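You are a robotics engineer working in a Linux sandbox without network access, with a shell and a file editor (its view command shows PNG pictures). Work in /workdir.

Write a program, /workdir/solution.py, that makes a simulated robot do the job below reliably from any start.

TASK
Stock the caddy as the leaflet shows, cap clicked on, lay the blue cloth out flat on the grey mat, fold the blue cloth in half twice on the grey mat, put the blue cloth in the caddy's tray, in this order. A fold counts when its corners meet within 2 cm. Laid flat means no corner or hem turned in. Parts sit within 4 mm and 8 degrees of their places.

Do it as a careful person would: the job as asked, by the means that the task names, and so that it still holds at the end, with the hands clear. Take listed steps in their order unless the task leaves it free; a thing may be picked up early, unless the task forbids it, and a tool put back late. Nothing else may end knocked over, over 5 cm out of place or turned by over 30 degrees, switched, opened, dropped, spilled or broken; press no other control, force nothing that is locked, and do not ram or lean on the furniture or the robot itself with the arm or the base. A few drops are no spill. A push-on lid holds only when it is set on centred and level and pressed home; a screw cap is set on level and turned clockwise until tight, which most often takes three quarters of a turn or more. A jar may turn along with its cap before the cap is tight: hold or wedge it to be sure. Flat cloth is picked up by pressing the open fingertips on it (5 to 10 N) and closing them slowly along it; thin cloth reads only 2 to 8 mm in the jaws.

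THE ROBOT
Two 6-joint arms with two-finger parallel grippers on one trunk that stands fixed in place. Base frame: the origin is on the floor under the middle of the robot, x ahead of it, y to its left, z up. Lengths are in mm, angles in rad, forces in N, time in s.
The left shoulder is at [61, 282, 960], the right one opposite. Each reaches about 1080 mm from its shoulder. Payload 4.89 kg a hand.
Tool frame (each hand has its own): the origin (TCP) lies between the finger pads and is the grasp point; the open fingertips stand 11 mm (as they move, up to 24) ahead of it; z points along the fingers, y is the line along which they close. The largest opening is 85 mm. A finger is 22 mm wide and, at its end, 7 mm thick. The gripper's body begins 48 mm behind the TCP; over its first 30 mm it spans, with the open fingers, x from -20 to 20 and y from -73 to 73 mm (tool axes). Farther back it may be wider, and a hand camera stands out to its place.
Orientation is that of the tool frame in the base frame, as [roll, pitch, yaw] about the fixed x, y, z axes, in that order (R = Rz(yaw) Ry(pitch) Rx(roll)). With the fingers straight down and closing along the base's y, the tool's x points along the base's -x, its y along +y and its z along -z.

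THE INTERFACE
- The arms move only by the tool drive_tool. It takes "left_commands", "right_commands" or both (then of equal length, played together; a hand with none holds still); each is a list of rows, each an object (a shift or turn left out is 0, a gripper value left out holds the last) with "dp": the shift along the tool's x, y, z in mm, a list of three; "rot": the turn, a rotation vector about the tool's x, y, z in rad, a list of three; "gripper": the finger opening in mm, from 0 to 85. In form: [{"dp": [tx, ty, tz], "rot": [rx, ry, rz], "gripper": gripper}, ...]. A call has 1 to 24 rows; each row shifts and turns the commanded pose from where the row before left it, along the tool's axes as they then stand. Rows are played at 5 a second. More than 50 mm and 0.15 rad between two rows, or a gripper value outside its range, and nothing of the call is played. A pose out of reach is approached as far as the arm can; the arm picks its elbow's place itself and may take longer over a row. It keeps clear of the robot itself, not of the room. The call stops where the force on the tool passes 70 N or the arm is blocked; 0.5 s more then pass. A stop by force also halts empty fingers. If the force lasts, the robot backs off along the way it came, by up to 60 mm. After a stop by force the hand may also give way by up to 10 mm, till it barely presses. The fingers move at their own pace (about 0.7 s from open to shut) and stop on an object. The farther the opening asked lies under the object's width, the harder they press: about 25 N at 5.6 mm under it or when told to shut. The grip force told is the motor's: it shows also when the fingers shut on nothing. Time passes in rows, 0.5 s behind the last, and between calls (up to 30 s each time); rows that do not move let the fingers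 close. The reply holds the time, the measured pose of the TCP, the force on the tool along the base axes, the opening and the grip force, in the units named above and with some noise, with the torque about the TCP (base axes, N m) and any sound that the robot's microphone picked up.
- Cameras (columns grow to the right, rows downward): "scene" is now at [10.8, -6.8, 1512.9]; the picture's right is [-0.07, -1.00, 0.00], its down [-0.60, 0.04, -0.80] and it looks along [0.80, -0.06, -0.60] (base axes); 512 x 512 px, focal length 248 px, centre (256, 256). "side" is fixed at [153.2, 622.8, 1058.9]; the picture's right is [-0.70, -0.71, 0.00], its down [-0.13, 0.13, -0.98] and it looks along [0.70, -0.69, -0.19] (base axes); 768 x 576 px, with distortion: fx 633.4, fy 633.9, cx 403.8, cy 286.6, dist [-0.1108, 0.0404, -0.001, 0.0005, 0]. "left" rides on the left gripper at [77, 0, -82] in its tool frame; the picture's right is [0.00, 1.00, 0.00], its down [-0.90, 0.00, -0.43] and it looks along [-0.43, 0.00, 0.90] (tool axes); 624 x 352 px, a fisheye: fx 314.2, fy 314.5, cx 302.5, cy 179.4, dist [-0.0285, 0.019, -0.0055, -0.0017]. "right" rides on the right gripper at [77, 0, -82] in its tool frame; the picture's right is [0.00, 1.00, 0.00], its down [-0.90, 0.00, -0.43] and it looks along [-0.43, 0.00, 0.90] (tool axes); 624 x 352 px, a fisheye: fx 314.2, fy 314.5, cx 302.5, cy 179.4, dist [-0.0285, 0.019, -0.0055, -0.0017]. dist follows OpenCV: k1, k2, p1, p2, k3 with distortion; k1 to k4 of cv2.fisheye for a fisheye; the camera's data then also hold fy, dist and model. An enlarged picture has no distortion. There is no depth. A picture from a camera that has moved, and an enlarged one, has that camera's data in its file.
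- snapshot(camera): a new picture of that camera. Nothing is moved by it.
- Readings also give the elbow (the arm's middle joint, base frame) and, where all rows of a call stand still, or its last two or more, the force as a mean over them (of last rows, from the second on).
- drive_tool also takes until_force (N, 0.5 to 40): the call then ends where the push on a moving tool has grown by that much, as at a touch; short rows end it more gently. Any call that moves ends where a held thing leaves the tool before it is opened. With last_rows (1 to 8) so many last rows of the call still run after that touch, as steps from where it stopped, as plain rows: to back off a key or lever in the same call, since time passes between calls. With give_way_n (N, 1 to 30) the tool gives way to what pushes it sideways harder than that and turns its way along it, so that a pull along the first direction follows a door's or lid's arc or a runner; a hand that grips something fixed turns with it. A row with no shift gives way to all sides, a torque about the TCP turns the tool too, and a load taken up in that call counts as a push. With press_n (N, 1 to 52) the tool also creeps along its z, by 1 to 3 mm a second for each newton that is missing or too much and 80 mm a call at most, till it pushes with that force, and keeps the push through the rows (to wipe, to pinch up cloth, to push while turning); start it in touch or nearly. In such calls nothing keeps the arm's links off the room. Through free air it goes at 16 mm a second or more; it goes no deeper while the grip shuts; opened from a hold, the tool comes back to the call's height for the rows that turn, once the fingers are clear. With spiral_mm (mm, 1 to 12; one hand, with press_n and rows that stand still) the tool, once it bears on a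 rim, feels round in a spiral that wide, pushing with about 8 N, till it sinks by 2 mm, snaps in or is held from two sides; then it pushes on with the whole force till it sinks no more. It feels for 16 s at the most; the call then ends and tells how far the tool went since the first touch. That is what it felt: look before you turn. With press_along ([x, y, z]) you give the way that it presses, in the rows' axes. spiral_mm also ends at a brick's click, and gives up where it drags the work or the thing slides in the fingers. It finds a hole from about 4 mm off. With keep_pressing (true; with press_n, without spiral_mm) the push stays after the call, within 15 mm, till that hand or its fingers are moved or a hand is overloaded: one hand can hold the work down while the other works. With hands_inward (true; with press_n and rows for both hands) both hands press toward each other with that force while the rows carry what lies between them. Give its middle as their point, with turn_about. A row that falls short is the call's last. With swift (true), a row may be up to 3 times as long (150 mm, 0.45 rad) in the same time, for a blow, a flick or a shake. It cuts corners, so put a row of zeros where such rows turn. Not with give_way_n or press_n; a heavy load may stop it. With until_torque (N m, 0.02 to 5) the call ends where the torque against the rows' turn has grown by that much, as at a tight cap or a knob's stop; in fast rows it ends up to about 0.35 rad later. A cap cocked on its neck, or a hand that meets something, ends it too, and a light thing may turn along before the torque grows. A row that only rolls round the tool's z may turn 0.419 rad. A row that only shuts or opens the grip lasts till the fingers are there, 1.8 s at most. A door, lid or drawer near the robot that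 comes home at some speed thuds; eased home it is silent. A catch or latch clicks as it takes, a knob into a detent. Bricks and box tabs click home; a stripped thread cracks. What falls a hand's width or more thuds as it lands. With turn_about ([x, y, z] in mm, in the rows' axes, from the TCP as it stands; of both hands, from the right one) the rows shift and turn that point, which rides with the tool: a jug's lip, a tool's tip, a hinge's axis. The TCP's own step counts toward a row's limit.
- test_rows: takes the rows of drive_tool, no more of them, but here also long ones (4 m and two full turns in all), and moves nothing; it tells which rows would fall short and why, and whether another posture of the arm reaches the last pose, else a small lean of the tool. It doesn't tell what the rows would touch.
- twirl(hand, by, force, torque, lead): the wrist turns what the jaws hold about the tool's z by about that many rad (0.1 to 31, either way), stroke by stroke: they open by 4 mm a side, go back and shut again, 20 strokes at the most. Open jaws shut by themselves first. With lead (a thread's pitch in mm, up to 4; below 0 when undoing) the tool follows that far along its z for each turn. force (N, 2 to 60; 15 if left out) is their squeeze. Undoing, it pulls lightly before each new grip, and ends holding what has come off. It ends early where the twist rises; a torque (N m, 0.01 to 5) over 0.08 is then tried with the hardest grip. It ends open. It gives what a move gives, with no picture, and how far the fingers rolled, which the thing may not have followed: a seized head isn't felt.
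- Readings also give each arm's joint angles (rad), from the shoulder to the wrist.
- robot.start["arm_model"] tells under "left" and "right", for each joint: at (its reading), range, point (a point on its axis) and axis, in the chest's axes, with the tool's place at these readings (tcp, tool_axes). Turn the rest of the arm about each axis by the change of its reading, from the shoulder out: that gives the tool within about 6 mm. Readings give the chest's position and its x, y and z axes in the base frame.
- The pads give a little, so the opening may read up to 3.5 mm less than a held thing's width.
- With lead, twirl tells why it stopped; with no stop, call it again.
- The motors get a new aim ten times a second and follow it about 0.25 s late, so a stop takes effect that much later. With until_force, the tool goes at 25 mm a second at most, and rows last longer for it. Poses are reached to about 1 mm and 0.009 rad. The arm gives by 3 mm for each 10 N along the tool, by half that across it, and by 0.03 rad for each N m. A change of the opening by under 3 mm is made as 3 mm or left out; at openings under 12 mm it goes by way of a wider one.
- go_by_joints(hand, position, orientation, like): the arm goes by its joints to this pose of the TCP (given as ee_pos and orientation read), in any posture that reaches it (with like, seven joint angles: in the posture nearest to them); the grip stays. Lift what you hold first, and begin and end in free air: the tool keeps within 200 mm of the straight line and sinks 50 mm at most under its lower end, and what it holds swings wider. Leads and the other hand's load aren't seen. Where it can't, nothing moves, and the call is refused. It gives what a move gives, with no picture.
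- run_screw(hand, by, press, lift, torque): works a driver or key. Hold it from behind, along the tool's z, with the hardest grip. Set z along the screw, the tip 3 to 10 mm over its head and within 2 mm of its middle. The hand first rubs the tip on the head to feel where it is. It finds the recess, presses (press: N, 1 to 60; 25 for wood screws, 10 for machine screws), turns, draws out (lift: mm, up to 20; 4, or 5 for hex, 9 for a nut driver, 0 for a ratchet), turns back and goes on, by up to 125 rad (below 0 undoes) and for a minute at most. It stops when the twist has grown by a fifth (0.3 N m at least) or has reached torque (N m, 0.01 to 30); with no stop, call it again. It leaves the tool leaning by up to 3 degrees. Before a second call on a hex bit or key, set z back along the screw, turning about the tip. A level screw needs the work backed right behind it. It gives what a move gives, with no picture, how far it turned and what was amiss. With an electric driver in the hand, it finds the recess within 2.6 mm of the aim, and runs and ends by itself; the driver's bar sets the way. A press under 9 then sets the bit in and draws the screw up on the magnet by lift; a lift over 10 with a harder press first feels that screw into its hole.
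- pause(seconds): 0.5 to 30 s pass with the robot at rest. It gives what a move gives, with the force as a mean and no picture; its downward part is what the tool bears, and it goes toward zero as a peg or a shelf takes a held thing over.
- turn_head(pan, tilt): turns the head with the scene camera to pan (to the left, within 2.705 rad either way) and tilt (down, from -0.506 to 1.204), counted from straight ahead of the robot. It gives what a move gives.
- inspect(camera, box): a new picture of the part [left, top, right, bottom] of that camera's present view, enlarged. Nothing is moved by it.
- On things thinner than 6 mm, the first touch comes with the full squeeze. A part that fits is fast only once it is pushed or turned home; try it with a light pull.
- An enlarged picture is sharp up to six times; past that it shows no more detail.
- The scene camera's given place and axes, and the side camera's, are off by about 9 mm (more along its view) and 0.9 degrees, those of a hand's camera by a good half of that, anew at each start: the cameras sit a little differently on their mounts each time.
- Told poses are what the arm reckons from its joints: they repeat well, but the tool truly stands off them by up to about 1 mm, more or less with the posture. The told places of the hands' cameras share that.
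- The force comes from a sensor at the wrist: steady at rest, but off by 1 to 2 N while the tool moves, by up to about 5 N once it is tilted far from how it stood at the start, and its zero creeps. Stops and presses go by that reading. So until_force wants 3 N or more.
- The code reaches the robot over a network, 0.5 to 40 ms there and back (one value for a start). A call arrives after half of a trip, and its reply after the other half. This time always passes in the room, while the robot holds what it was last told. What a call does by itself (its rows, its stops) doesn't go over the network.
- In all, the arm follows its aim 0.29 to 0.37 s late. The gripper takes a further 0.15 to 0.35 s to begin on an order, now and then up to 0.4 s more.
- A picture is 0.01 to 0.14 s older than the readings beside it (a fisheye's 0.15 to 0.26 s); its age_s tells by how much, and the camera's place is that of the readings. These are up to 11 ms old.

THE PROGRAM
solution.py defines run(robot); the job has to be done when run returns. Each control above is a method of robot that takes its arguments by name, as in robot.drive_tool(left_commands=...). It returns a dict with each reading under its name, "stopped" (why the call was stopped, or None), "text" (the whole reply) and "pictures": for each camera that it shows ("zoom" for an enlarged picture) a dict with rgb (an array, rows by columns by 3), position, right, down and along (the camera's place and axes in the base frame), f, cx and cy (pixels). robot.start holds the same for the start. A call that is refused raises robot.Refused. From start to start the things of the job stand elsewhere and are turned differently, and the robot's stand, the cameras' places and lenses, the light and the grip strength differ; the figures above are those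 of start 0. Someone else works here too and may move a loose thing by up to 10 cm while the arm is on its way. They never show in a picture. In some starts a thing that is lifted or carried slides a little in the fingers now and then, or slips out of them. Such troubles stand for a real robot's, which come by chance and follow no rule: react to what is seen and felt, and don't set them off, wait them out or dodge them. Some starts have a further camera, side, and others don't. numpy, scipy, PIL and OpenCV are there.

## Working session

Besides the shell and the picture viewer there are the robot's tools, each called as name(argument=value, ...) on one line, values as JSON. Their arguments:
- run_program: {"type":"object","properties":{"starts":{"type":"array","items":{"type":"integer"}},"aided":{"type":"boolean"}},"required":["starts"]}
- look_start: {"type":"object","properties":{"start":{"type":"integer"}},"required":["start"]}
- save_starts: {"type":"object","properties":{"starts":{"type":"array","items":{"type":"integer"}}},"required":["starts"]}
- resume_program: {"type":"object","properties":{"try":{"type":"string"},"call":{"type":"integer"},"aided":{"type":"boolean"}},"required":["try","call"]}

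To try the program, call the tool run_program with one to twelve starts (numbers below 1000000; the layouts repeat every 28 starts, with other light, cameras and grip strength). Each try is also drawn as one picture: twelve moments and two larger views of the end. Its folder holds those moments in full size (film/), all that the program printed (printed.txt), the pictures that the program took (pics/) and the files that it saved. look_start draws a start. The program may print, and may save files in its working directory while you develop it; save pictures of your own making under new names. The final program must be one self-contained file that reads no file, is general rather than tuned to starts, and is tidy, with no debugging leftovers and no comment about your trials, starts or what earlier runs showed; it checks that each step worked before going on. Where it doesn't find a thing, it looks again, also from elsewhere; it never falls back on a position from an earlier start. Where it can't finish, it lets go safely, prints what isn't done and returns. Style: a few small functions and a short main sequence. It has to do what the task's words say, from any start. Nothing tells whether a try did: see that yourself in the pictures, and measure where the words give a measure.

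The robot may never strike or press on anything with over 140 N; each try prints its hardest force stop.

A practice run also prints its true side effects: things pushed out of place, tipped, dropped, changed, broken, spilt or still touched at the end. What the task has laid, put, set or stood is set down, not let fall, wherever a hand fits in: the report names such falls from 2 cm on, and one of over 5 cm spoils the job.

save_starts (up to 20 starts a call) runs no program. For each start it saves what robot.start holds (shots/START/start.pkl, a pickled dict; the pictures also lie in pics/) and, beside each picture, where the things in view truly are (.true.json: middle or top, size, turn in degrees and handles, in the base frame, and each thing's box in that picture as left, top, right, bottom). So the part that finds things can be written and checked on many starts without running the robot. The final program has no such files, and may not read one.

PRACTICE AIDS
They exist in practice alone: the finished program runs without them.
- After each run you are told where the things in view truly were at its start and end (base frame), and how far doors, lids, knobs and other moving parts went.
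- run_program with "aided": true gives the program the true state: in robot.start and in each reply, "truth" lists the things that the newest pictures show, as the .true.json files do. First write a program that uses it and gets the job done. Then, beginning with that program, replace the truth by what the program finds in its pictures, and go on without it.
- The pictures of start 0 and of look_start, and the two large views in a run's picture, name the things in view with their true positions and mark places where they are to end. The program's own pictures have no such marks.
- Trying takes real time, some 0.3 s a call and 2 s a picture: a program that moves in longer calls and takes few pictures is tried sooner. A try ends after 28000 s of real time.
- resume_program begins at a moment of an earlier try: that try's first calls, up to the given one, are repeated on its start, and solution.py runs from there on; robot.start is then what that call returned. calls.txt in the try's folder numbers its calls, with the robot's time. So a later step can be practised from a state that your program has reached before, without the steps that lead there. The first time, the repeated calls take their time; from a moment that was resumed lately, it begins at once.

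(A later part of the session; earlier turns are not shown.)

View /tmp/a.png

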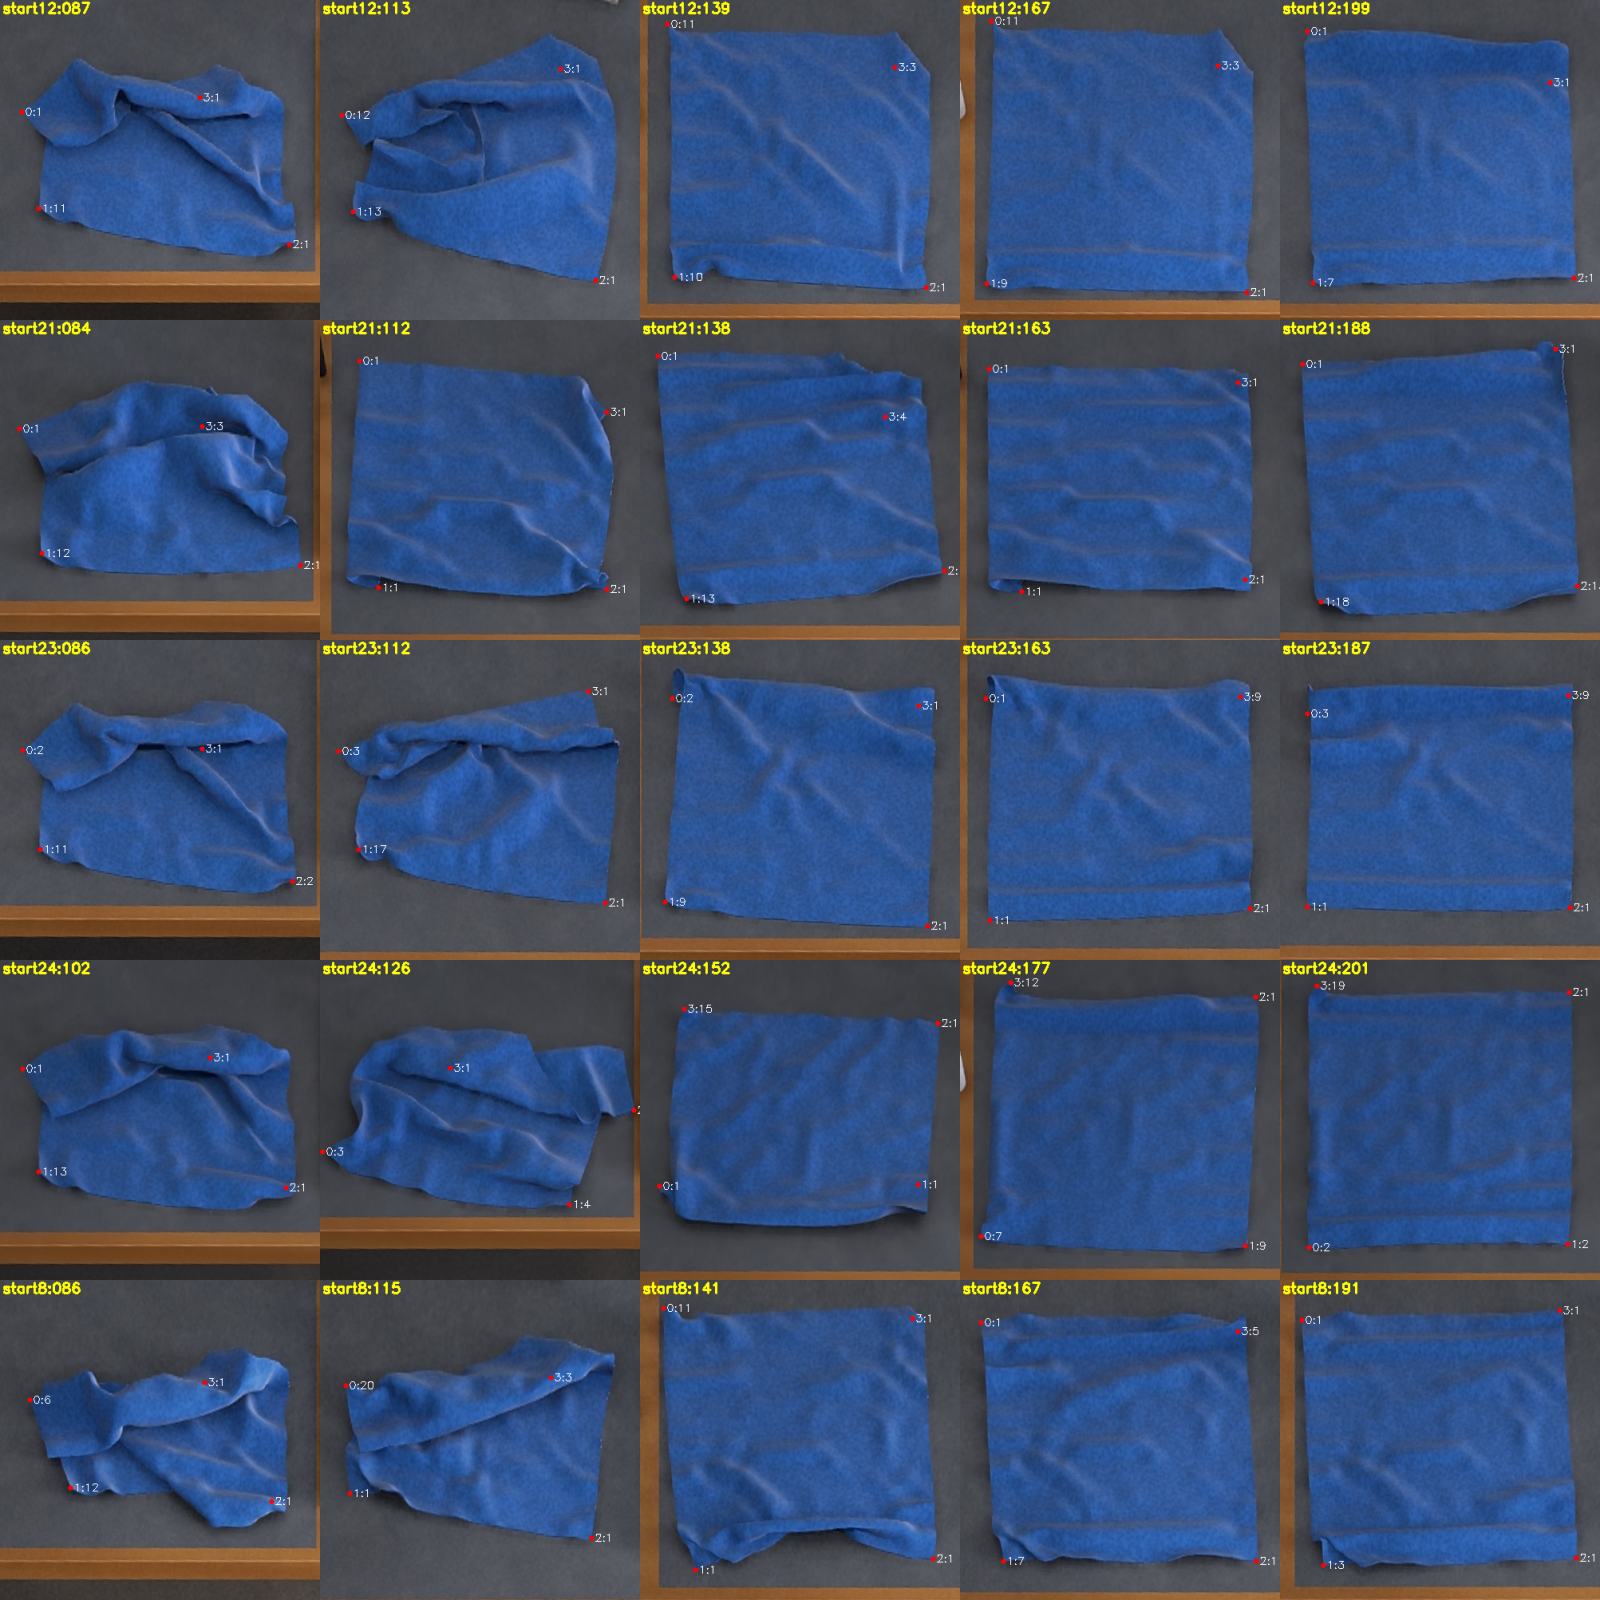

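```bash
cd /workdir; wc -l src/*; cat src/00_head* src/10_geo* src/20_rig*
```

```text
   10 src/00_head.py
  106 src/10_geometry.py
  147 src/20_rig.py
   96 src/30_calib.py
  169 src/40_parts.py
   60 src/45_caddy.py
  174 src/50_room.py
  294 src/60_stock.py
   94 src/70_seecloth.py
  146 src/75_cloth.py
  142 src/78_flat.py
  103 src/80_fold.py
 1541 total
import copy
from collections import namedtuple

import cv2
import numpy as np
from scipy import ndimage
from scipy.optimize import least_squares
from scipy.spatial.transform import Rotation

MAT_SIDE = 400.0
# ---------------------------------------------------------------- geometry

UP = np.array([0.0, 0.0, 1.0])
Pose = namedtuple("Pose", "p R")
Place = namedtuple("Place", "centre angle")     # a point on the table and a heading


def unit(v):
    v = np.asarray(v, float)
    return v / np.linalg.norm(v, axis=-1, keepdims=True)


def heading(angle):
    return np.array([np.cos(angle), np.sin(angle), 0.0])


def angle_of(v):
    return float(np.arctan2(v[1], v[0]))


def wrap(angle, period=2 * np.pi):
    return (angle + period / 2) % period - period / 2


def turn(vector):
    return Rotation.from_rotvec(vector).as_matrix()


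def at_height(p, z):
    return np.array([p[0], p[1], z], float)


def placed(place, local):
    """Points given in a place's own frame, in the base frame."""
    return place.centre + np.asarray(local, float) @ turn(UP * place.angle).T


def facing_down(yaw, lean=0.0):
    """Tool axes with the fingers down. At yaw 0 they close along y and the camera looks ahead;
    lean swings the fingers about their closing line, away from the camera."""
    return turn(UP * yaw) @ turn([0, np.pi - lean, 0])


def tipped(R, angle, toward):
    """Tool axes R with the fingers swung toward a level direction."""
    return turn(angle * np.cross(toward, UP)) @ R


def grid(centre, half, step):
    """Level points round a centre; rows run along x, columns along y."""
    dx, dy = np.meshgrid(*(np.arange(-h, h + step / 2, step) for h in np.broadcast_to(half, 2)), indexing="ij")
    return centre + np.stack([dx, dy, 0 * dx], -1)


# ---------------------------------------------------------------- pictures

class View:
    """A picture and its camera, corrected by `mount` (shift and turn in the camera's own axes) and colour gains."""

    def __init__(self, data, mount, gains=1.0):
        self.data = data
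        self.rgb = (np.asarray(data["rgb"]) * gains).astype(np.float32)
        self.told = Rotation.from_matrix(np.column_stack([data[k] for k in ("right", "down", "along")])).as_matrix()
        self.seat(mount)

    def seat(self, mount):
        self.position = np.asarray(self.data["position"], float) + self.told @ mount[:3]
        self.axes = self.told @ turn(mount[3:])

    def project(self, points):
        d = self.data
        x, y, z = np.moveaxis((np.asarray(points) - self.position) @ self.axes, -1, 0)
        if d.get("model") == "fisheye":
            r = np.hypot(x, y) + 1e-9
            a = np.minimum(np.arctan2(r, z), 1.6)
            scale = a * np.polyval([*d["dist"][::-1], 1.0], a * a) / r
        else:
            scale = 1 / np.maximum(z, 1e-3)
        return np.stack([d["cx"] + d["f"] * scale * x, d["cy"] + d.get("fy", d["f"]) * scale * y], -1) - 0.5

    def sample(self, points, image=None):
        """The picture's values at points in space; NaN outside it."""
        image = self.rgb if image is None else image
        uv = np.clip(self.project(points), -9, 9999).astype(np.float32)
        count = uv.size // 2
        flat = np.resize(uv.reshape(-1, 2), (-(-count // 1024), 1024, 2))
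        values = cv2.remap(image, flat, None, cv2.INTER_LINEAR, borderValue=(np.nan,) * 4)
        return values.reshape(-1, *image.shape[2:])[:count].reshape(uv.shape[:-1] + image.shape[2:])

    def onto(self, points, z):
        """Where the sight lines through points meet the level z."""
        rays = np.asarray(points) - self.position
        return self.position + rays * ((z - self.position[2]) / rays[..., 2])[..., None]

    def pixel_size(self, points):
        return np.linalg.norm(np.asarray(points) - self.position, axis=-1) / self.data["f"]


def largest(mask):
    count, labels, stats, _ = cv2.connectedComponentsWithStats(mask.astype(np.uint8), connectivity=4)
    return labels == 1 + np.argmax(stats[1:, cv2.CC_STAT_AREA]) if count > 1 else np.zeros_like(mask, bool)


def opened(mask, size):
    disc = cv2.getStructuringElement(cv2.MORPH_ELLIPSE, (size, size))
    return cv2.morphologyEx(mask.astype(np.uint8), cv2.MORPH_OPEN, disc) > 0
# ---------------------------------------------------------------- the robot

HANDS = ("left", "right")
SIDE = {"left": 1.0, "right": -1.0}


class Trouble(Exception):
    """A step has failed for good."""


def tip_ahead(opening):
    """How far the fingertips stand ahead of the TCP."""
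    return 11 + 13 * (1 - (opening / 85.0) ** 2.6)


def yaw_of(R):
    return wrap(angle_of(R[:, 1]) - np.pi / 2)


def raised(pose, dz):
    return Pose(pose.p + UP * dz, pose.R)


def between(a, b, t):
    """A pose on the way from a to b; the wrist never turns through its half-turn stop."""
    yaw_a, yaw_b = yaw_of(a.R), yaw_of(b.R)
    A, B = turn(-UP * yaw_a) @ a.R, turn(-UP * yaw_b) @ b.R
    swing = Rotation.from_matrix(A.T @ B).as_rotvec()
    return Pose(a.p + t * (b.p - a.p), turn(UP * (yaw_a + t * (yaw_b - yaw_a))) @ A @ turn(t * swing))


def row_between(a, b):
    return {"dp": (a.R.T @ (b.p - a.p)).tolist(), "rot": Rotation.from_matrix(a.R.T @ b.R).as_rotvec().tolist()}


def slack(hand, pose):
    """How much reach the arm has to spare at a pose, in mm."""
    fingers = pose.R[:, 2]
    wrist = pose.p - 242 * fingers - [60, 420 * SIDE[hand], 960]
    swing = angle_of(wrist) + SIDE[hand] * np.arcsin(min(1, 127 / np.hypot(*wrist[:2])))
    normal = heading(swing + np.pi / 2)
    joint = wrist - 100 * unit(np.cross(fingers, normal))
    return 803 - np.linalg.norm(joint - normal * (joint @ normal))


def rest_pose(hand):
    return Pose(np.array([600.0, 480 * SIDE[hand], 1100]), facing_down(0))


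class Rig:
    """The robot, its latest readings and the seats of its cameras."""

    def __init__(self, robot):
        self.robot = robot
        self.reading = robot.start
        self.sounds = ""
        self.lenses = dict(robot.start["pictures"])
        self.seen_from = {hand: self.pose(hand) for hand in HANDS}
        self.mounts = {camera: np.zeros(6) for camera in ("scene", *HANDS)}
        self.gains = dict.fromkeys(self.mounts, 1.0)

    def pose(self, hand):
        return Pose(np.array(self.reading[hand + "_ee_pos"], float),
                    Rotation.from_euler("xyz", self.reading[hand + "_orientation"]).as_matrix())

    def width(self, hand):
        return self.reading[hand + "_gripper_width"]

    def squeeze(self, hand):
        return self.reading[hand + "_grasp_force"]

    def heard_click(self):
        return any(word in self.sounds for word in ("snap", "click"))

    def drive(self, rows, **options):
        """Plays rows, given for each hand; tells whether they ran to their end."""
        for k in range(0, len(next(iter(rows.values()))), 24):
            commands = {hand + "_commands": rows[hand][k:k + 24] for hand in rows}
            self.reading = self.robot.drive_tool(**commands, **options)
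            self.sounds += str(self.reading.get("heard", ""))
            if self.reading["stopped"]:
                return False
        return True

    def follow(self, *goals, step=40.0, grip=None, exact=False, **options):
        """Moves through goals, each a pose for one or both hands; tells whether the last was reached."""
        now = {hand: self.pose(hand) for hand in goals[0]}
        rows = {hand: [] for hand in now}
        for goal in goals:
            count = 1
            for hand, pose in goal.items():
                angle = 20 * np.linalg.norm(row_between(now[hand], between(now[hand], pose, 0.05))["rot"])
                count = max(count, np.linalg.norm(pose.p - now[hand].p) / step, angle / 0.13)
            for hand, pose in goal.items():
                way = [between(now[hand], pose, t) for t in np.linspace(0, 1, int(np.ceil(count)) + 1)]
                rows[hand] += [row_between(a, b) for a, b in zip(way, way[1:])]
            now = goal
        for hand in rows:
            rows[hand] += [{}] * (3 if exact else 0)
            if grip is not None:
                rows[hand][0]["gripper"] = float(grip)
        if not self.drive(rows, **options):
            return False
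        left = {hand: [row_between(self.pose(hand), pose), {}, {}] for hand, pose in now.items()}
        error = max(max(np.linalg.norm(row["dp"]), 100 * np.linalg.norm(row["rot"])) for row, _, _ in left.values())
        return error < 8 and (not exact or error < 0.5 or self.drive(left))

    def move(self, hand, *poses, **options):
        return self.follow(*({hand: pose} for pose in poses), **options)

    def grip(self, hands, opening):
        return self.drive({hand: [{"gripper": float(opening)}, {}] for hand in hands})

    def over(self, hand, pose, level):
        """The way to a pose: up to a level, across, and down."""
        now = self.pose(hand)
        return [Pose(at_height(now.p, max(level, now.p[2])), now.R)][:int(now.p[2] < level - 5)] + \
               [Pose(at_height(pose.p, max(level, pose.p[2])), pose.R), pose][:1 + int(pose.p[2] < level - 5)]

    def turn_head(self, pan, tilt):
        self.reading = self.robot.turn_head(pan=float(pan), tilt=float(tilt))
        self.look("scene")

    def lens(self, camera):
        """The camera as it stands now, with its last picture."""
        data = dict(self.lenses[camera])
        if camera in HANDS:
            then, now = self.seen_from[camera], self.pose(camera)
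            R = now.R @ then.R.T
            data.update({key: R @ data[key] for key in ("right", "down", "along")})
            data["position"] = now.p + R @ (np.asarray(data["position"]) - then.p)
        return View(data, self.mounts[camera], self.gains[camera])

    def look(self, camera, at=None):
        """A new picture; enlarged on the points `at`, if they are given."""
        if at is None:
            data = self.lenses[camera] = self.robot.snapshot(camera=camera)["pictures"][camera]
            if camera in HANDS:
                self.seen_from[camera] = self.pose(camera)
        else:
            lens = self.lens(camera)
            uv = lens.project(np.reshape(at, (-1, 3)))
            size = np.array(lens.rgb.shape[1::-1])
            low = np.clip(uv.min(0), 0, size - 60)
            box = np.r_[low, np.clip(uv.max(0), low + 60, size)]
            data = self.robot.inspect(camera=camera, box=[int(v) for v in box])["pictures"]["zoom"]
        return View(data, self.mounts[camera], self.gains[camera])
```

```bash
cd /workdir; cat src/50_room* src/70_see* src/75_cloth*
```

```text
# ---------------------------------------------------------------- what is on the table

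HOVER = 150.0                                   # TCP over the table, with the fingers clear of all parts


class Room:
    def __init__(self, mat, table):
        self.mat, self.table = mat, table
        self.level = mat.centre[2]
        self.caddy = None
        self.cloth = mat.centre                 # where the cloth was last seen or put
        self.tried = []                         # tips of the cloth that were of no use
        self.lies = {}                          # where each loose part was last seen or put
        self.seated = []
        self.walls, self.heap = [], []          # balls for the leaflet, and for the cloth

    def home(self, part):
        """Where a part belongs."""
        return Lie(placed(self.caddy, at_height(SOCKETS[part.socket], FLOOR + CAP_SEAT * (part is CAP))), UP)

    def balls(self, but=None, paint=None):
        """The parts and the sockets as balls; with a paint, only the pieces that have it."""
        lies = {**self.lies, **{part: self.home(part) for part in self.seated}}
        balls = [ball for part, lie in lies.items() if part is not but for ball in part.balls(lie, paint)]
        if paint in ("white", None):
            balls += [(*placed(self.caddy, at - UP * r), r) for at, (_, r) in zip(SOCKETS, SOCKET_RADII)]
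        if paint is None:
            balls += [(*placed(self.caddy, top - UP * 4), 4) for top, _ in OUTLINE]
        return balls

    def level_at(self, p):
        """The height of what lies under a point: the table, or the caddy's floor."""
        x, y, _ = (p - self.caddy.centre) @ turn(UP * self.caddy.angle)
        return self.level + FLOOR * bool(-108 < x < 158 and abs(y) < 108)


def rest(rig, *hands):
    """Takes hands up and out of the head's view."""
    ways = {hand: rig.over(hand, rest_pose(hand), 940) for hand in hands
            if np.linalg.norm(rig.pose(hand).p - rest_pose(hand).p) > 20}
    for hand, way in ways.items():
        rig.move(hand, *way, step=48)


def camera_over(hand, target, height, yaws):
    """A pose in reach from which the hand's camera sees a point in the middle of its picture."""
    poses = []
    for lean in (0.0, 0.2, 0.4, 0.6):
        for yaw in yaws:
            R = facing_down(yaw, lean)
            sight = R @ unit([-0.3, 0, 1])
            poses.append(Pose(target + sight * height / sight[2] - R @ [77, 0, -82], R))
    return next((pose for pose in poses if slack(hand, pose) > 0 and pose.p[0] > 450), None)


def sightings(rig, room, first=None):
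    """Yields views of the table, each with the middle and reach of the patch that it shows:
    from the head, and then from the hands."""
    patches = [room.mat.centre + [40, dy, 0] for dy in (400, 0, -400, 800, -800)]
    patches = [patch for patch in patches if within(room.table, patch) > 80]
    if first is not None:
        patches.sort(key=lambda patch: np.linalg.norm(patch - first))
    rest(rig, *HANDS)
    for patch in patches:
        yield rig.look("scene", at=grid(patch + UP * 20, 270, 270)), patch, 270
    for patch in patches:
        hand = "left" if patch[1] > 0 else "right"
        for yaw in (0.0, -SIDE[hand]):
            pose = camera_over(hand, patch, 400, [yaw])
            if pose and rig.move(hand, *rig.over(hand, pose, room.level + 250), grip=85, exact=True):
                yield rig.look(hand), patch, 270
        rest(rig, hand)


def note_clutter(room, view, patch, reach):
    """Notes the cloth, and the foot of the standing leaflet, as things to keep clear of."""
    points = grid(patch + [60, 0, 0], (reach + 60, reach), 6)
    rgb = view.sample(points)
    on_mat = abs((points - room.mat.centre) @ turn(UP * room.mat.angle))[..., :2].max(-1) < MAT_SIDE / 2 + 8
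    pale = ndimage.binary_closing((painted("white", rgb) > 0.3) & ~on_mat, iterations=2)
    pale = ndimage.binary_opening(pale, np.ones((25, 6)))
    foot = pale & ~np.roll(pale, 1, 0) & (np.linalg.norm(points - room.caddy.centre, axis=-1) > 210)
    heap = view.onto(points[opened(painted("blue", rgb) > 0.5, 3)][::3], room.level + 22)
    room.heap = [b for b in room.heap if abs(b[1] - patch[1]) > reach] + [np.r_[p, 10] for p in heap]
    room.walls = [b for b in room.walls if abs(b[1] - patch[1]) > reach] + \
                 [np.r_[p + UP * z, 4] for p in points[foot][::2] for z in range(10, 270, 30)]


def spot(room, part, view, near, reach, lying=False, needed=0.4):
    """Looks for a loose part in one view and notes it; tells how well it fits there, or 0."""
    view = only_table(view, room.table, room.level, room.balls(but=part, paint=part.body))
    near = at_height(near, room.level_at(near))
    lie, score = find_standing(part, view, near, reach)
    if lying and score < 0.55:
        fallen, fit = find_lying(part, view, near, reach)
        lie, score = (fallen, fit) if fit > score + 0.15 else (lie, score)
    trace("spot", part.name, lie, score)
    if score > needed:
        room.lies[part] = lie
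    return score * (score > needed)


def survey(rig, room):
    """Looks over the table till all loose parts are found; the clearest sight of each counts."""
    fits = {part: 0.4 for part in SEARCH_ORDER if part not in room.seated}
    room.lies.clear()
    for view, patch, reach in sightings(rig, room):
        from_head = view.position[0] < 300
        if from_head:
            note_clutter(room, view, patch, reach)
        for part, fit in fits.items():
            if fit < 0.55:
                fits[part] = spot(room, part, view, patch, reach, lying=True, needed=fit) or fit
        if min(fits.values()) > (0.55 if from_head else 0.4):
            return


def survey_caddy(rig, room):
    first = room.caddy.centre if room.caddy else room.mat.centre - [0, 400, 0]
    for view, patch, reach in sightings(rig, room, first):
        caddy, score = find_caddy(view, patch, reach)
        trace("caddy", caddy, score)
        if score > 0.6:
            room.caddy = caddy
            return
    raise Trouble("the caddy is not found")


def touch_table(rig, hand, spot):
    """The table's height, felt with the shut fingertips."""
    start = Pose(spot + UP * (tip_ahead(0) + 45), facing_down(0))
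    rig.move(hand, *rig.over(hand, start, spot[2] + 220), grip=0)
    for depth, step in ((100, 5), (8, 1)):
        rig.move(hand, raised(rig.pose(hand), -depth), step=step, until_force=4)
        if not rig.reading["stopped"]:
            raise Trouble("the table is not felt")
        level = rig.pose(hand).p[2] - tip_ahead(0) + 0.3 * max(0, rig.reading[hand + "_wrist_force"][2])
        rig.move(hand, raised(rig.pose(hand), 4))
    return level


def get_bearings(rig):
    """Finds the mat and the table's height, and by them how the three cameras truly sit."""
    rest(rig, *HANDS)
    for pan, tilt in ((-0.05, 0.72), (0.3, 0.6), (-0.4, 0.6), (0, 0.95)):
        rig.turn_head(pan, tilt)
        mat = guess_mat(rig.lens("scene"))
        if mat is not None:
            break
    else:
        raise Trouble("the mat is not found")
    overview = rig.look("scene", at=grid(mat.centre, 270, 270))
    _, mat, _ = calibrate([overview], mat, [100, 100, 50, 0.3], (3, 0.005))
    mat = Place(at_height(mat.centre, touch_table(rig, "right", placed(mat, (-80, -60, 0)))), mat.angle)
    found = []
    for hand in ("right", "left"):
        views, s = [], SIDE[hand]
        for dx, dy, height, yaw in ((-90, 0, 290, 0), (-150, -120, 165, 1.57), (-150, 160, 165, -1.57),
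                                    (30, 150, 165, -2.6), (40, 140, 165, 0)):
            pose = Pose(placed(mat, (dx, s * dy, height)), facing_down(s * yaw))
            if slack(hand, pose) > 0 and rig.move(hand, *rig.over(hand, pose, mat.centre[2] + HOVER), grip=85, exact=True):
                views.append(rig.look(hand))
        rest(rig, hand)
        rig.mounts[hand], place, support = calibrate(views, mat, [50, 50, 0.3, 0.1], (5, 0.009))
        trace("calib", hand, rig.mounts[hand], place, support)
        if support < 100:
            raise Trouble("the mat's edges are not seen")
        found.append(place)
        rig.gains[hand] = white_balance(views[0], place)
    mat = Place(at_height(np.mean([place.centre for place in found], 0), mat.centre[2]),
                np.mean([place.angle for place in found]))
    rig.mounts["scene"], _, _ = calibrate([overview], mat, [0.3, 0.3, 0.3, 0.001], (9, 0.016))
    rig.gains["scene"] = white_balance(overview, mat)
    return Room(mat, find_table(rig.lens("scene"), mat.centre[2]))
# ---------------------------------------------------------------- seeing the cloth

CLOTH_SIDE = 295.0
Corner = namedtuple("Corner", "p inward angle index")


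def cloth_outline(view, centre, reach):
    """The cloth's outline on the table, counterclockwise, as points 2 mm apart; None if it doesn't show."""
    points = grid(centre + UP * 2, reach, 1.0)
    mask = ~opened(~largest(opened(painted("blue", view.sample(points)) > 0.5, 3)), 7)
    if mask.sum() < 400:
        return None
    ring = max(cv2.findContours(mask.astype(np.uint8), cv2.RETR_EXTERNAL, cv2.CHAIN_APPROX_NONE)[0], key=len)[:, 0]
    ring = ndimage.gaussian_filter1d(points[ring[:, 1], ring[:, 0]], 1.5, axis=0, mode="wrap") - UP * 2
    ring = ring[::1 if area_of(ring) > 0 else -1]
    run = np.r_[0, np.cumsum(np.linalg.norm(np.diff(ring, axis=0), axis=1))]
    return np.column_stack([np.interp(np.arange(0, run[-1], 2.0), run, values) for values in ring.T])


def area_of(outline):
    return np.cross(outline, np.roll(outline, -1, 0))[:, 2].sum() / 2


def corners_of(outline, widest=2.2, arm=14):
    """The places where an outline turns sharply outward."""
    before, after = (unit(np.roll(outline, k, 0) - outline + 1e-9) for k in (arm, -arm))
    angles = np.arctan2(np.cross(after, before)[:, 2], np.sum(after * before, 1)) % (2 * np.pi)
    sharp = (angles == ndimage.minimum_filter1d(angles, 2 * arm + 1, mode="wrap")) & (angles < widest)
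    return [Corner(outline[i], unit(before[i] + after[i]), angles[i], i) for i in np.flatnonzero(sharp)]


def see_cloth(rig, room, hands=HANDS):
    """The cloth's whole outline, seen from the head with the free hands out of the way."""
    def look_at(centre):
        rest(rig, *hands)
        outline = cloth_outline(rig.look("scene", at=grid(centre, 270, 270)), centre, 270)
        if outline is not None:
            room.cloth = at_height((outline.min(0) + outline.max(0)) / 2, room.level)
        return outline if outline is not None and abs(outline - centre).max() < 262 else None

    for _ in range(2):
        outline = look_at(room.cloth)
        if outline is not None:
            return outline
    for view, patch, reach in sightings(rig, room, room.cloth):
        outline = cloth_outline(view, patch, reach)
        if outline is not None:
            look_at(outline.mean(0))
            outline = look_at(room.cloth)
        if outline is not None:
            return outline
    raise Trouble("the cloth is not found")


def free_hem(outline):
    """The two corners that most likely have a whole hem between them, counterclockwise; or None."""
    best, least = None, 50.0
    corners = corners_of(outline)
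    for a in corners:
        for b in corners:
            length = np.linalg.norm(b.p - a.p)
            if 0.75 < length / CLOTH_SIDE < 1.1 and abs(b.p[1] - a.p[1]) > 0.7 * length:
                along = unit(b.p - a.p)
                between_them = np.roll(outline, -a.index, 0)[:(b.index - a.index) % len(outline)]
                bulge = np.cross(between_them - a.p, along)[:, 2]
                fault = max(bulge.max(), -0.5 * bulge.min()) + 0.3 * abs(length - CLOTH_SIDE) + \
                    25 * (abs(a.angle - np.pi / 2) + abs(b.angle - np.pi / 2))
                trace("hem", a.p[:2], b.p[:2], length, a.angle, b.angle, bulge.min(), bulge.max(), fault)
                if fault < least:
                    best, least = (a, b), fault
    return best


def quad_of(outline):
    """The four-sided figure that fits an outline: its corners, counterclockwise, and for each
    how far the outline strays from it there."""
    box = cv2.boxPoints(cv2.minAreaRect(outline[:, :2].astype(np.float32)))
    quad = np.array([at_height(p, outline[0, 2]) for p in box])
    quad = quad[::1 if area_of(quad) > 0 else -1]
    for _ in range(2):
        hems = unit(np.roll(quad, -1, 0) - quad)
        depth = np.cross(hems[:, None], outline - quad[:, None])[..., 2]
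        nearest = np.argmin(depth, 0)
        lines = [cv2.fitLine(outline[nearest == k, :2].astype(np.float32), cv2.DIST_L1, 0, 0.01, 0.01)[:, 0]
                 if np.sum(nearest == k) > 9 else np.r_[hems[k, :2], quad[k, :2]] for k in range(4)]
        for k, (a, b) in enumerate(zip(np.roll(lines, 1, 0), lines)):
            quad[k, :2] = a[2:] + a[:2] * np.linalg.lstsq(np.c_[a[:2], -b[:2]], b[2:] - a[2:], rcond=None)[0][0]
    distances = np.linalg.norm(outline - quad[:, None], axis=-1)
    strays = [max(distances[k].min(), abs(depth.min(0))[np.argmin(distances, 0) == k].max(initial=0)) for k in range(4)]
    return quad, np.array(strays)


def sides_of(quad):
    return np.linalg.norm(np.roll(quad, -1, 0) - quad, axis=1)
# ---------------------------------------------------------------- handling the cloth

# A pinch is a point for the fingertips, a yaw and a lean; the cloth's ridge between the jaws runs along heading(yaw).
Pinch = namedtuple("Pinch", "p yaw lean", defaults=[0.0])
OUTWARD = {hand: -SIDE[hand] * np.pi / 2 for hand in HANDS}     # yaws of hands side by side, with their cameras apart


def pinch_pose(room, hand, pinch, opening=30):
    """The hand's pose with its fingertips on the table at a pinch; None if that is out of reach or hemmed in."""
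    for lean in pinch.lean + np.array([0, 0.1, -0.1, 0.2, -0.2, 0.3, -0.3, 0.45, -0.45][:1 if pinch.lean else 9]):
        R = facing_down(pinch.yaw, lean)
        pose = Pose(at_height(pinch.p, room.level_at(pinch.p) + 11 * abs(np.sin(lean))) - tip_ahead(opening) * R[:, 2], R)
        if slack(hand, raised(pose, 70)) > 3 and abs(pinch.yaw) < 2.65:
            return pose if clearance(pose, opening, room.balls() + room.walls) > 3 else None
    return None


def carrying_pose(hand, pinch):
    """The hand's pose with its fingertips at a pinch in the air, leaning outward as far as the reach needs."""
    outward = unit(at_height(pinch.p - [60, 420 * SIDE[hand], 0], 0))
    for lean in np.arange(0, 1.0, 0.05):
        R = tipped(facing_down(pinch.yaw, pinch.lean), lean, outward)
        pose = Pose(pinch.p + UP * 11 * np.sin(pinch.lean) - tip_ahead(0) * R[:, 2], R)
        if slack(hand, pose) > 8:
            break
    return pose


def tip_of(rig, hand):
    pose = rig.pose(hand)
    return pose.p + tip_ahead(0) * pose.R[:, 2]


def span_of(rig):
    return np.linalg.norm((tip_of(rig, "left") - tip_of(rig, "right"))[:2])


def abreast(middle, angle, span):
    """Pinches for both hands, a span apart on a line turned from the y axis by an angle, their ridges along it."""
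    return {hand: Pinch(middle + SIDE[hand] * span / 2 * heading(angle + np.pi / 2), OUTWARD[hand] + angle) for hand in HANDS}


def staggered(middle, angle, span, yaw=0.0):
    """The same places for hands that lean apart, so that one may stand close behind the other."""
    return {hand: Pinch(pinch.p, OUTWARD[hand] + yaw, 0.4) for hand, pinch in abreast(middle, angle, span).items()}


def lift(rig, hands, height, step=20):
    """Takes hands straight up, as far as they reach."""
    poses = {hand: raised(rig.pose(hand), height) for hand in hands}
    for hand, pose in poses.items():
        if slack(hand, pose) < 8:
            poses[hand] = carrying_pose(hand, Pinch(tip_of(rig, hand) + UP * height, yaw_of(pose.R)))
    return rig.follow(poses, step=step)


def hover(rig, room, pinches):
    """Brings the hands over their pinches; returns what each hand's camera sees round its pinch, or None."""
    poses = {hand: pinch_pose(room, hand, pinch) for hand, pinch in pinches.items()}
    if None in poses.values():
        return None
    ways = {hand: rig.over(hand, raised(pose, 70), room.level + HOVER) for hand, pose in poses.items()}
    rig.follow(*({hand: way[min(k, len(way) - 1)] for hand, way in ways.items()} for k in range(3)),
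               grip=70, step=48, exact=True)
    return {hand: rig.look(hand, at=grid(pinch.p, 55, 55)) for hand, pinch in pinches.items()}


def touch_down(rig, room, pinches, opening, force):
    """Sets the fingertips on the cloth at pinches; tells whether they got there."""
    poses = {hand: pinch_pose(room, hand, pinch, opening) for hand, pinch in pinches.items()}
    return (None not in poses.values()
            and rig.follow({hand: raised(pose, 45) for hand, pose in poses.items()}, grip=opening, exact=True)
            and rig.follow({hand: raised(pose, 6) for hand, pose in poses.items()}, step=12)
            and rig.drive({hand: [{}] * 10 for hand in poses}, press_n=force))


def holds_cloth(rig, *hands):
    return all(1.0 < rig.width(hand) < 16 for hand in hands) and "left the tool" not in str(rig.reading["stopped"])


def close_on(rig, hands, opening, force):
    """Closes the pressed fingertips slowly along the cloth; jaws that stay wide are eased and shut again."""
    for _ in range(3):
        rig.drive({hand: [{"gripper": float(g)} for g in (*np.arange(opening - 6, 4, -6), 0, 0)] for hand in hands},
                  press_n=force)
        rig.drive({hand: [{}] * 6 for hand in hands}, press_n=2)
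        trace("pinch", {hand: (rig.width(hand), rig.squeeze(hand)) for hand in hands})
        hands, opening, force = [hand for hand in hands if rig.width(hand) > 5.5], 20, 2
        if not hands:
            break


def pinch_up(rig, room, pinches, opening=30, force=7):
    """Pinches the cloth up from the table, a second time where a hand has missed; tells whether all hold it."""
    hands = list(pinches)
    for wider in (0, 6):
        if not touch_down(rig, room, {hand: pinches[hand] for hand in hands}, opening + wider, force):
            return False
        close_on(rig, hands, opening + wider, force)
        hands = [hand for hand in hands if not holds_cloth(rig, hand)]
        if not hands:
            return True
    return False


def sweep(rig, *stops, step=20, **options):
    """Moves the pinching hands through stops, each a pinch for each hand; tells whether they still hold the cloth."""
    there = rig.follow(*({hand: carrying_pose(hand, pinch) for hand, pinch in stop.items()} for stop in stops),
                       step=step, **options)
    return there and holds_cloth(rig, *stops[0])


def laying_way(room, end, travel, length, brush=None):
    """The way of a held edge that wipes the hanging hem back, lays the cloth down and drags it on to an end.
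    The hem is wiped over the table's edge, or else brushed along the top for a given way."""
    if brush is None:
        back = next(back for back in range(0, 900, 4) if within(room.table, end - travel * back) < -40)
        wipe = (back, length + 15), (back, length - 35)
    else:
        wipe = (length + brush, length + 10), (length, length - 16)
    return [at_height(end - travel * back, room.level + height) for back, height in (*wipe, (30, 28), (0, 18), (0, 7))]


def lift_off(rig, room, hands):
    lift(rig, hands, 45, step=15)
    lift(rig, hands, max(5, room.level + HOVER - min(rig.pose(hand).p[2] for hand in hands)), step=30)


def release(rig, room, hands):
    """Opens the hands pressed on the cloth, which smooths out their pinches, and takes them up."""
    rig.drive({hand: [{}] * 9 for hand in hands}, press_n=5)
    rig.drive({hand: [{"gripper": opening} for opening in (12, 20, 28, 36, 42)] for hand in hands}, press_n=5)
    lift_off(rig, room, hands)


def give_up(rig, room, hands):
    """Lets down on the mat whatever of the cloth the hands still hold."""
    holders = [hand for hand in hands if 1.0 < rig.width(hand) < 16]
    trace("pinch", "give up", holders)
    lift_off(rig, room, hands)
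    rest(rig, *(hand for hand in HANDS if hand not in holders))
    if holders:
        room.cloth, span = placed(room.mat, (-30, 60, 0)), span_of(rig) * (len(holders) - 1)
        way = laying_way(room, room.cloth - [0, 100, 0], -heading(np.pi / 2), 330, 0)
        sweep(rig, *({hand: staggered(p, 0, span)[hand] for hand in holders} for p in way))
        release(rig, room, holders)
```

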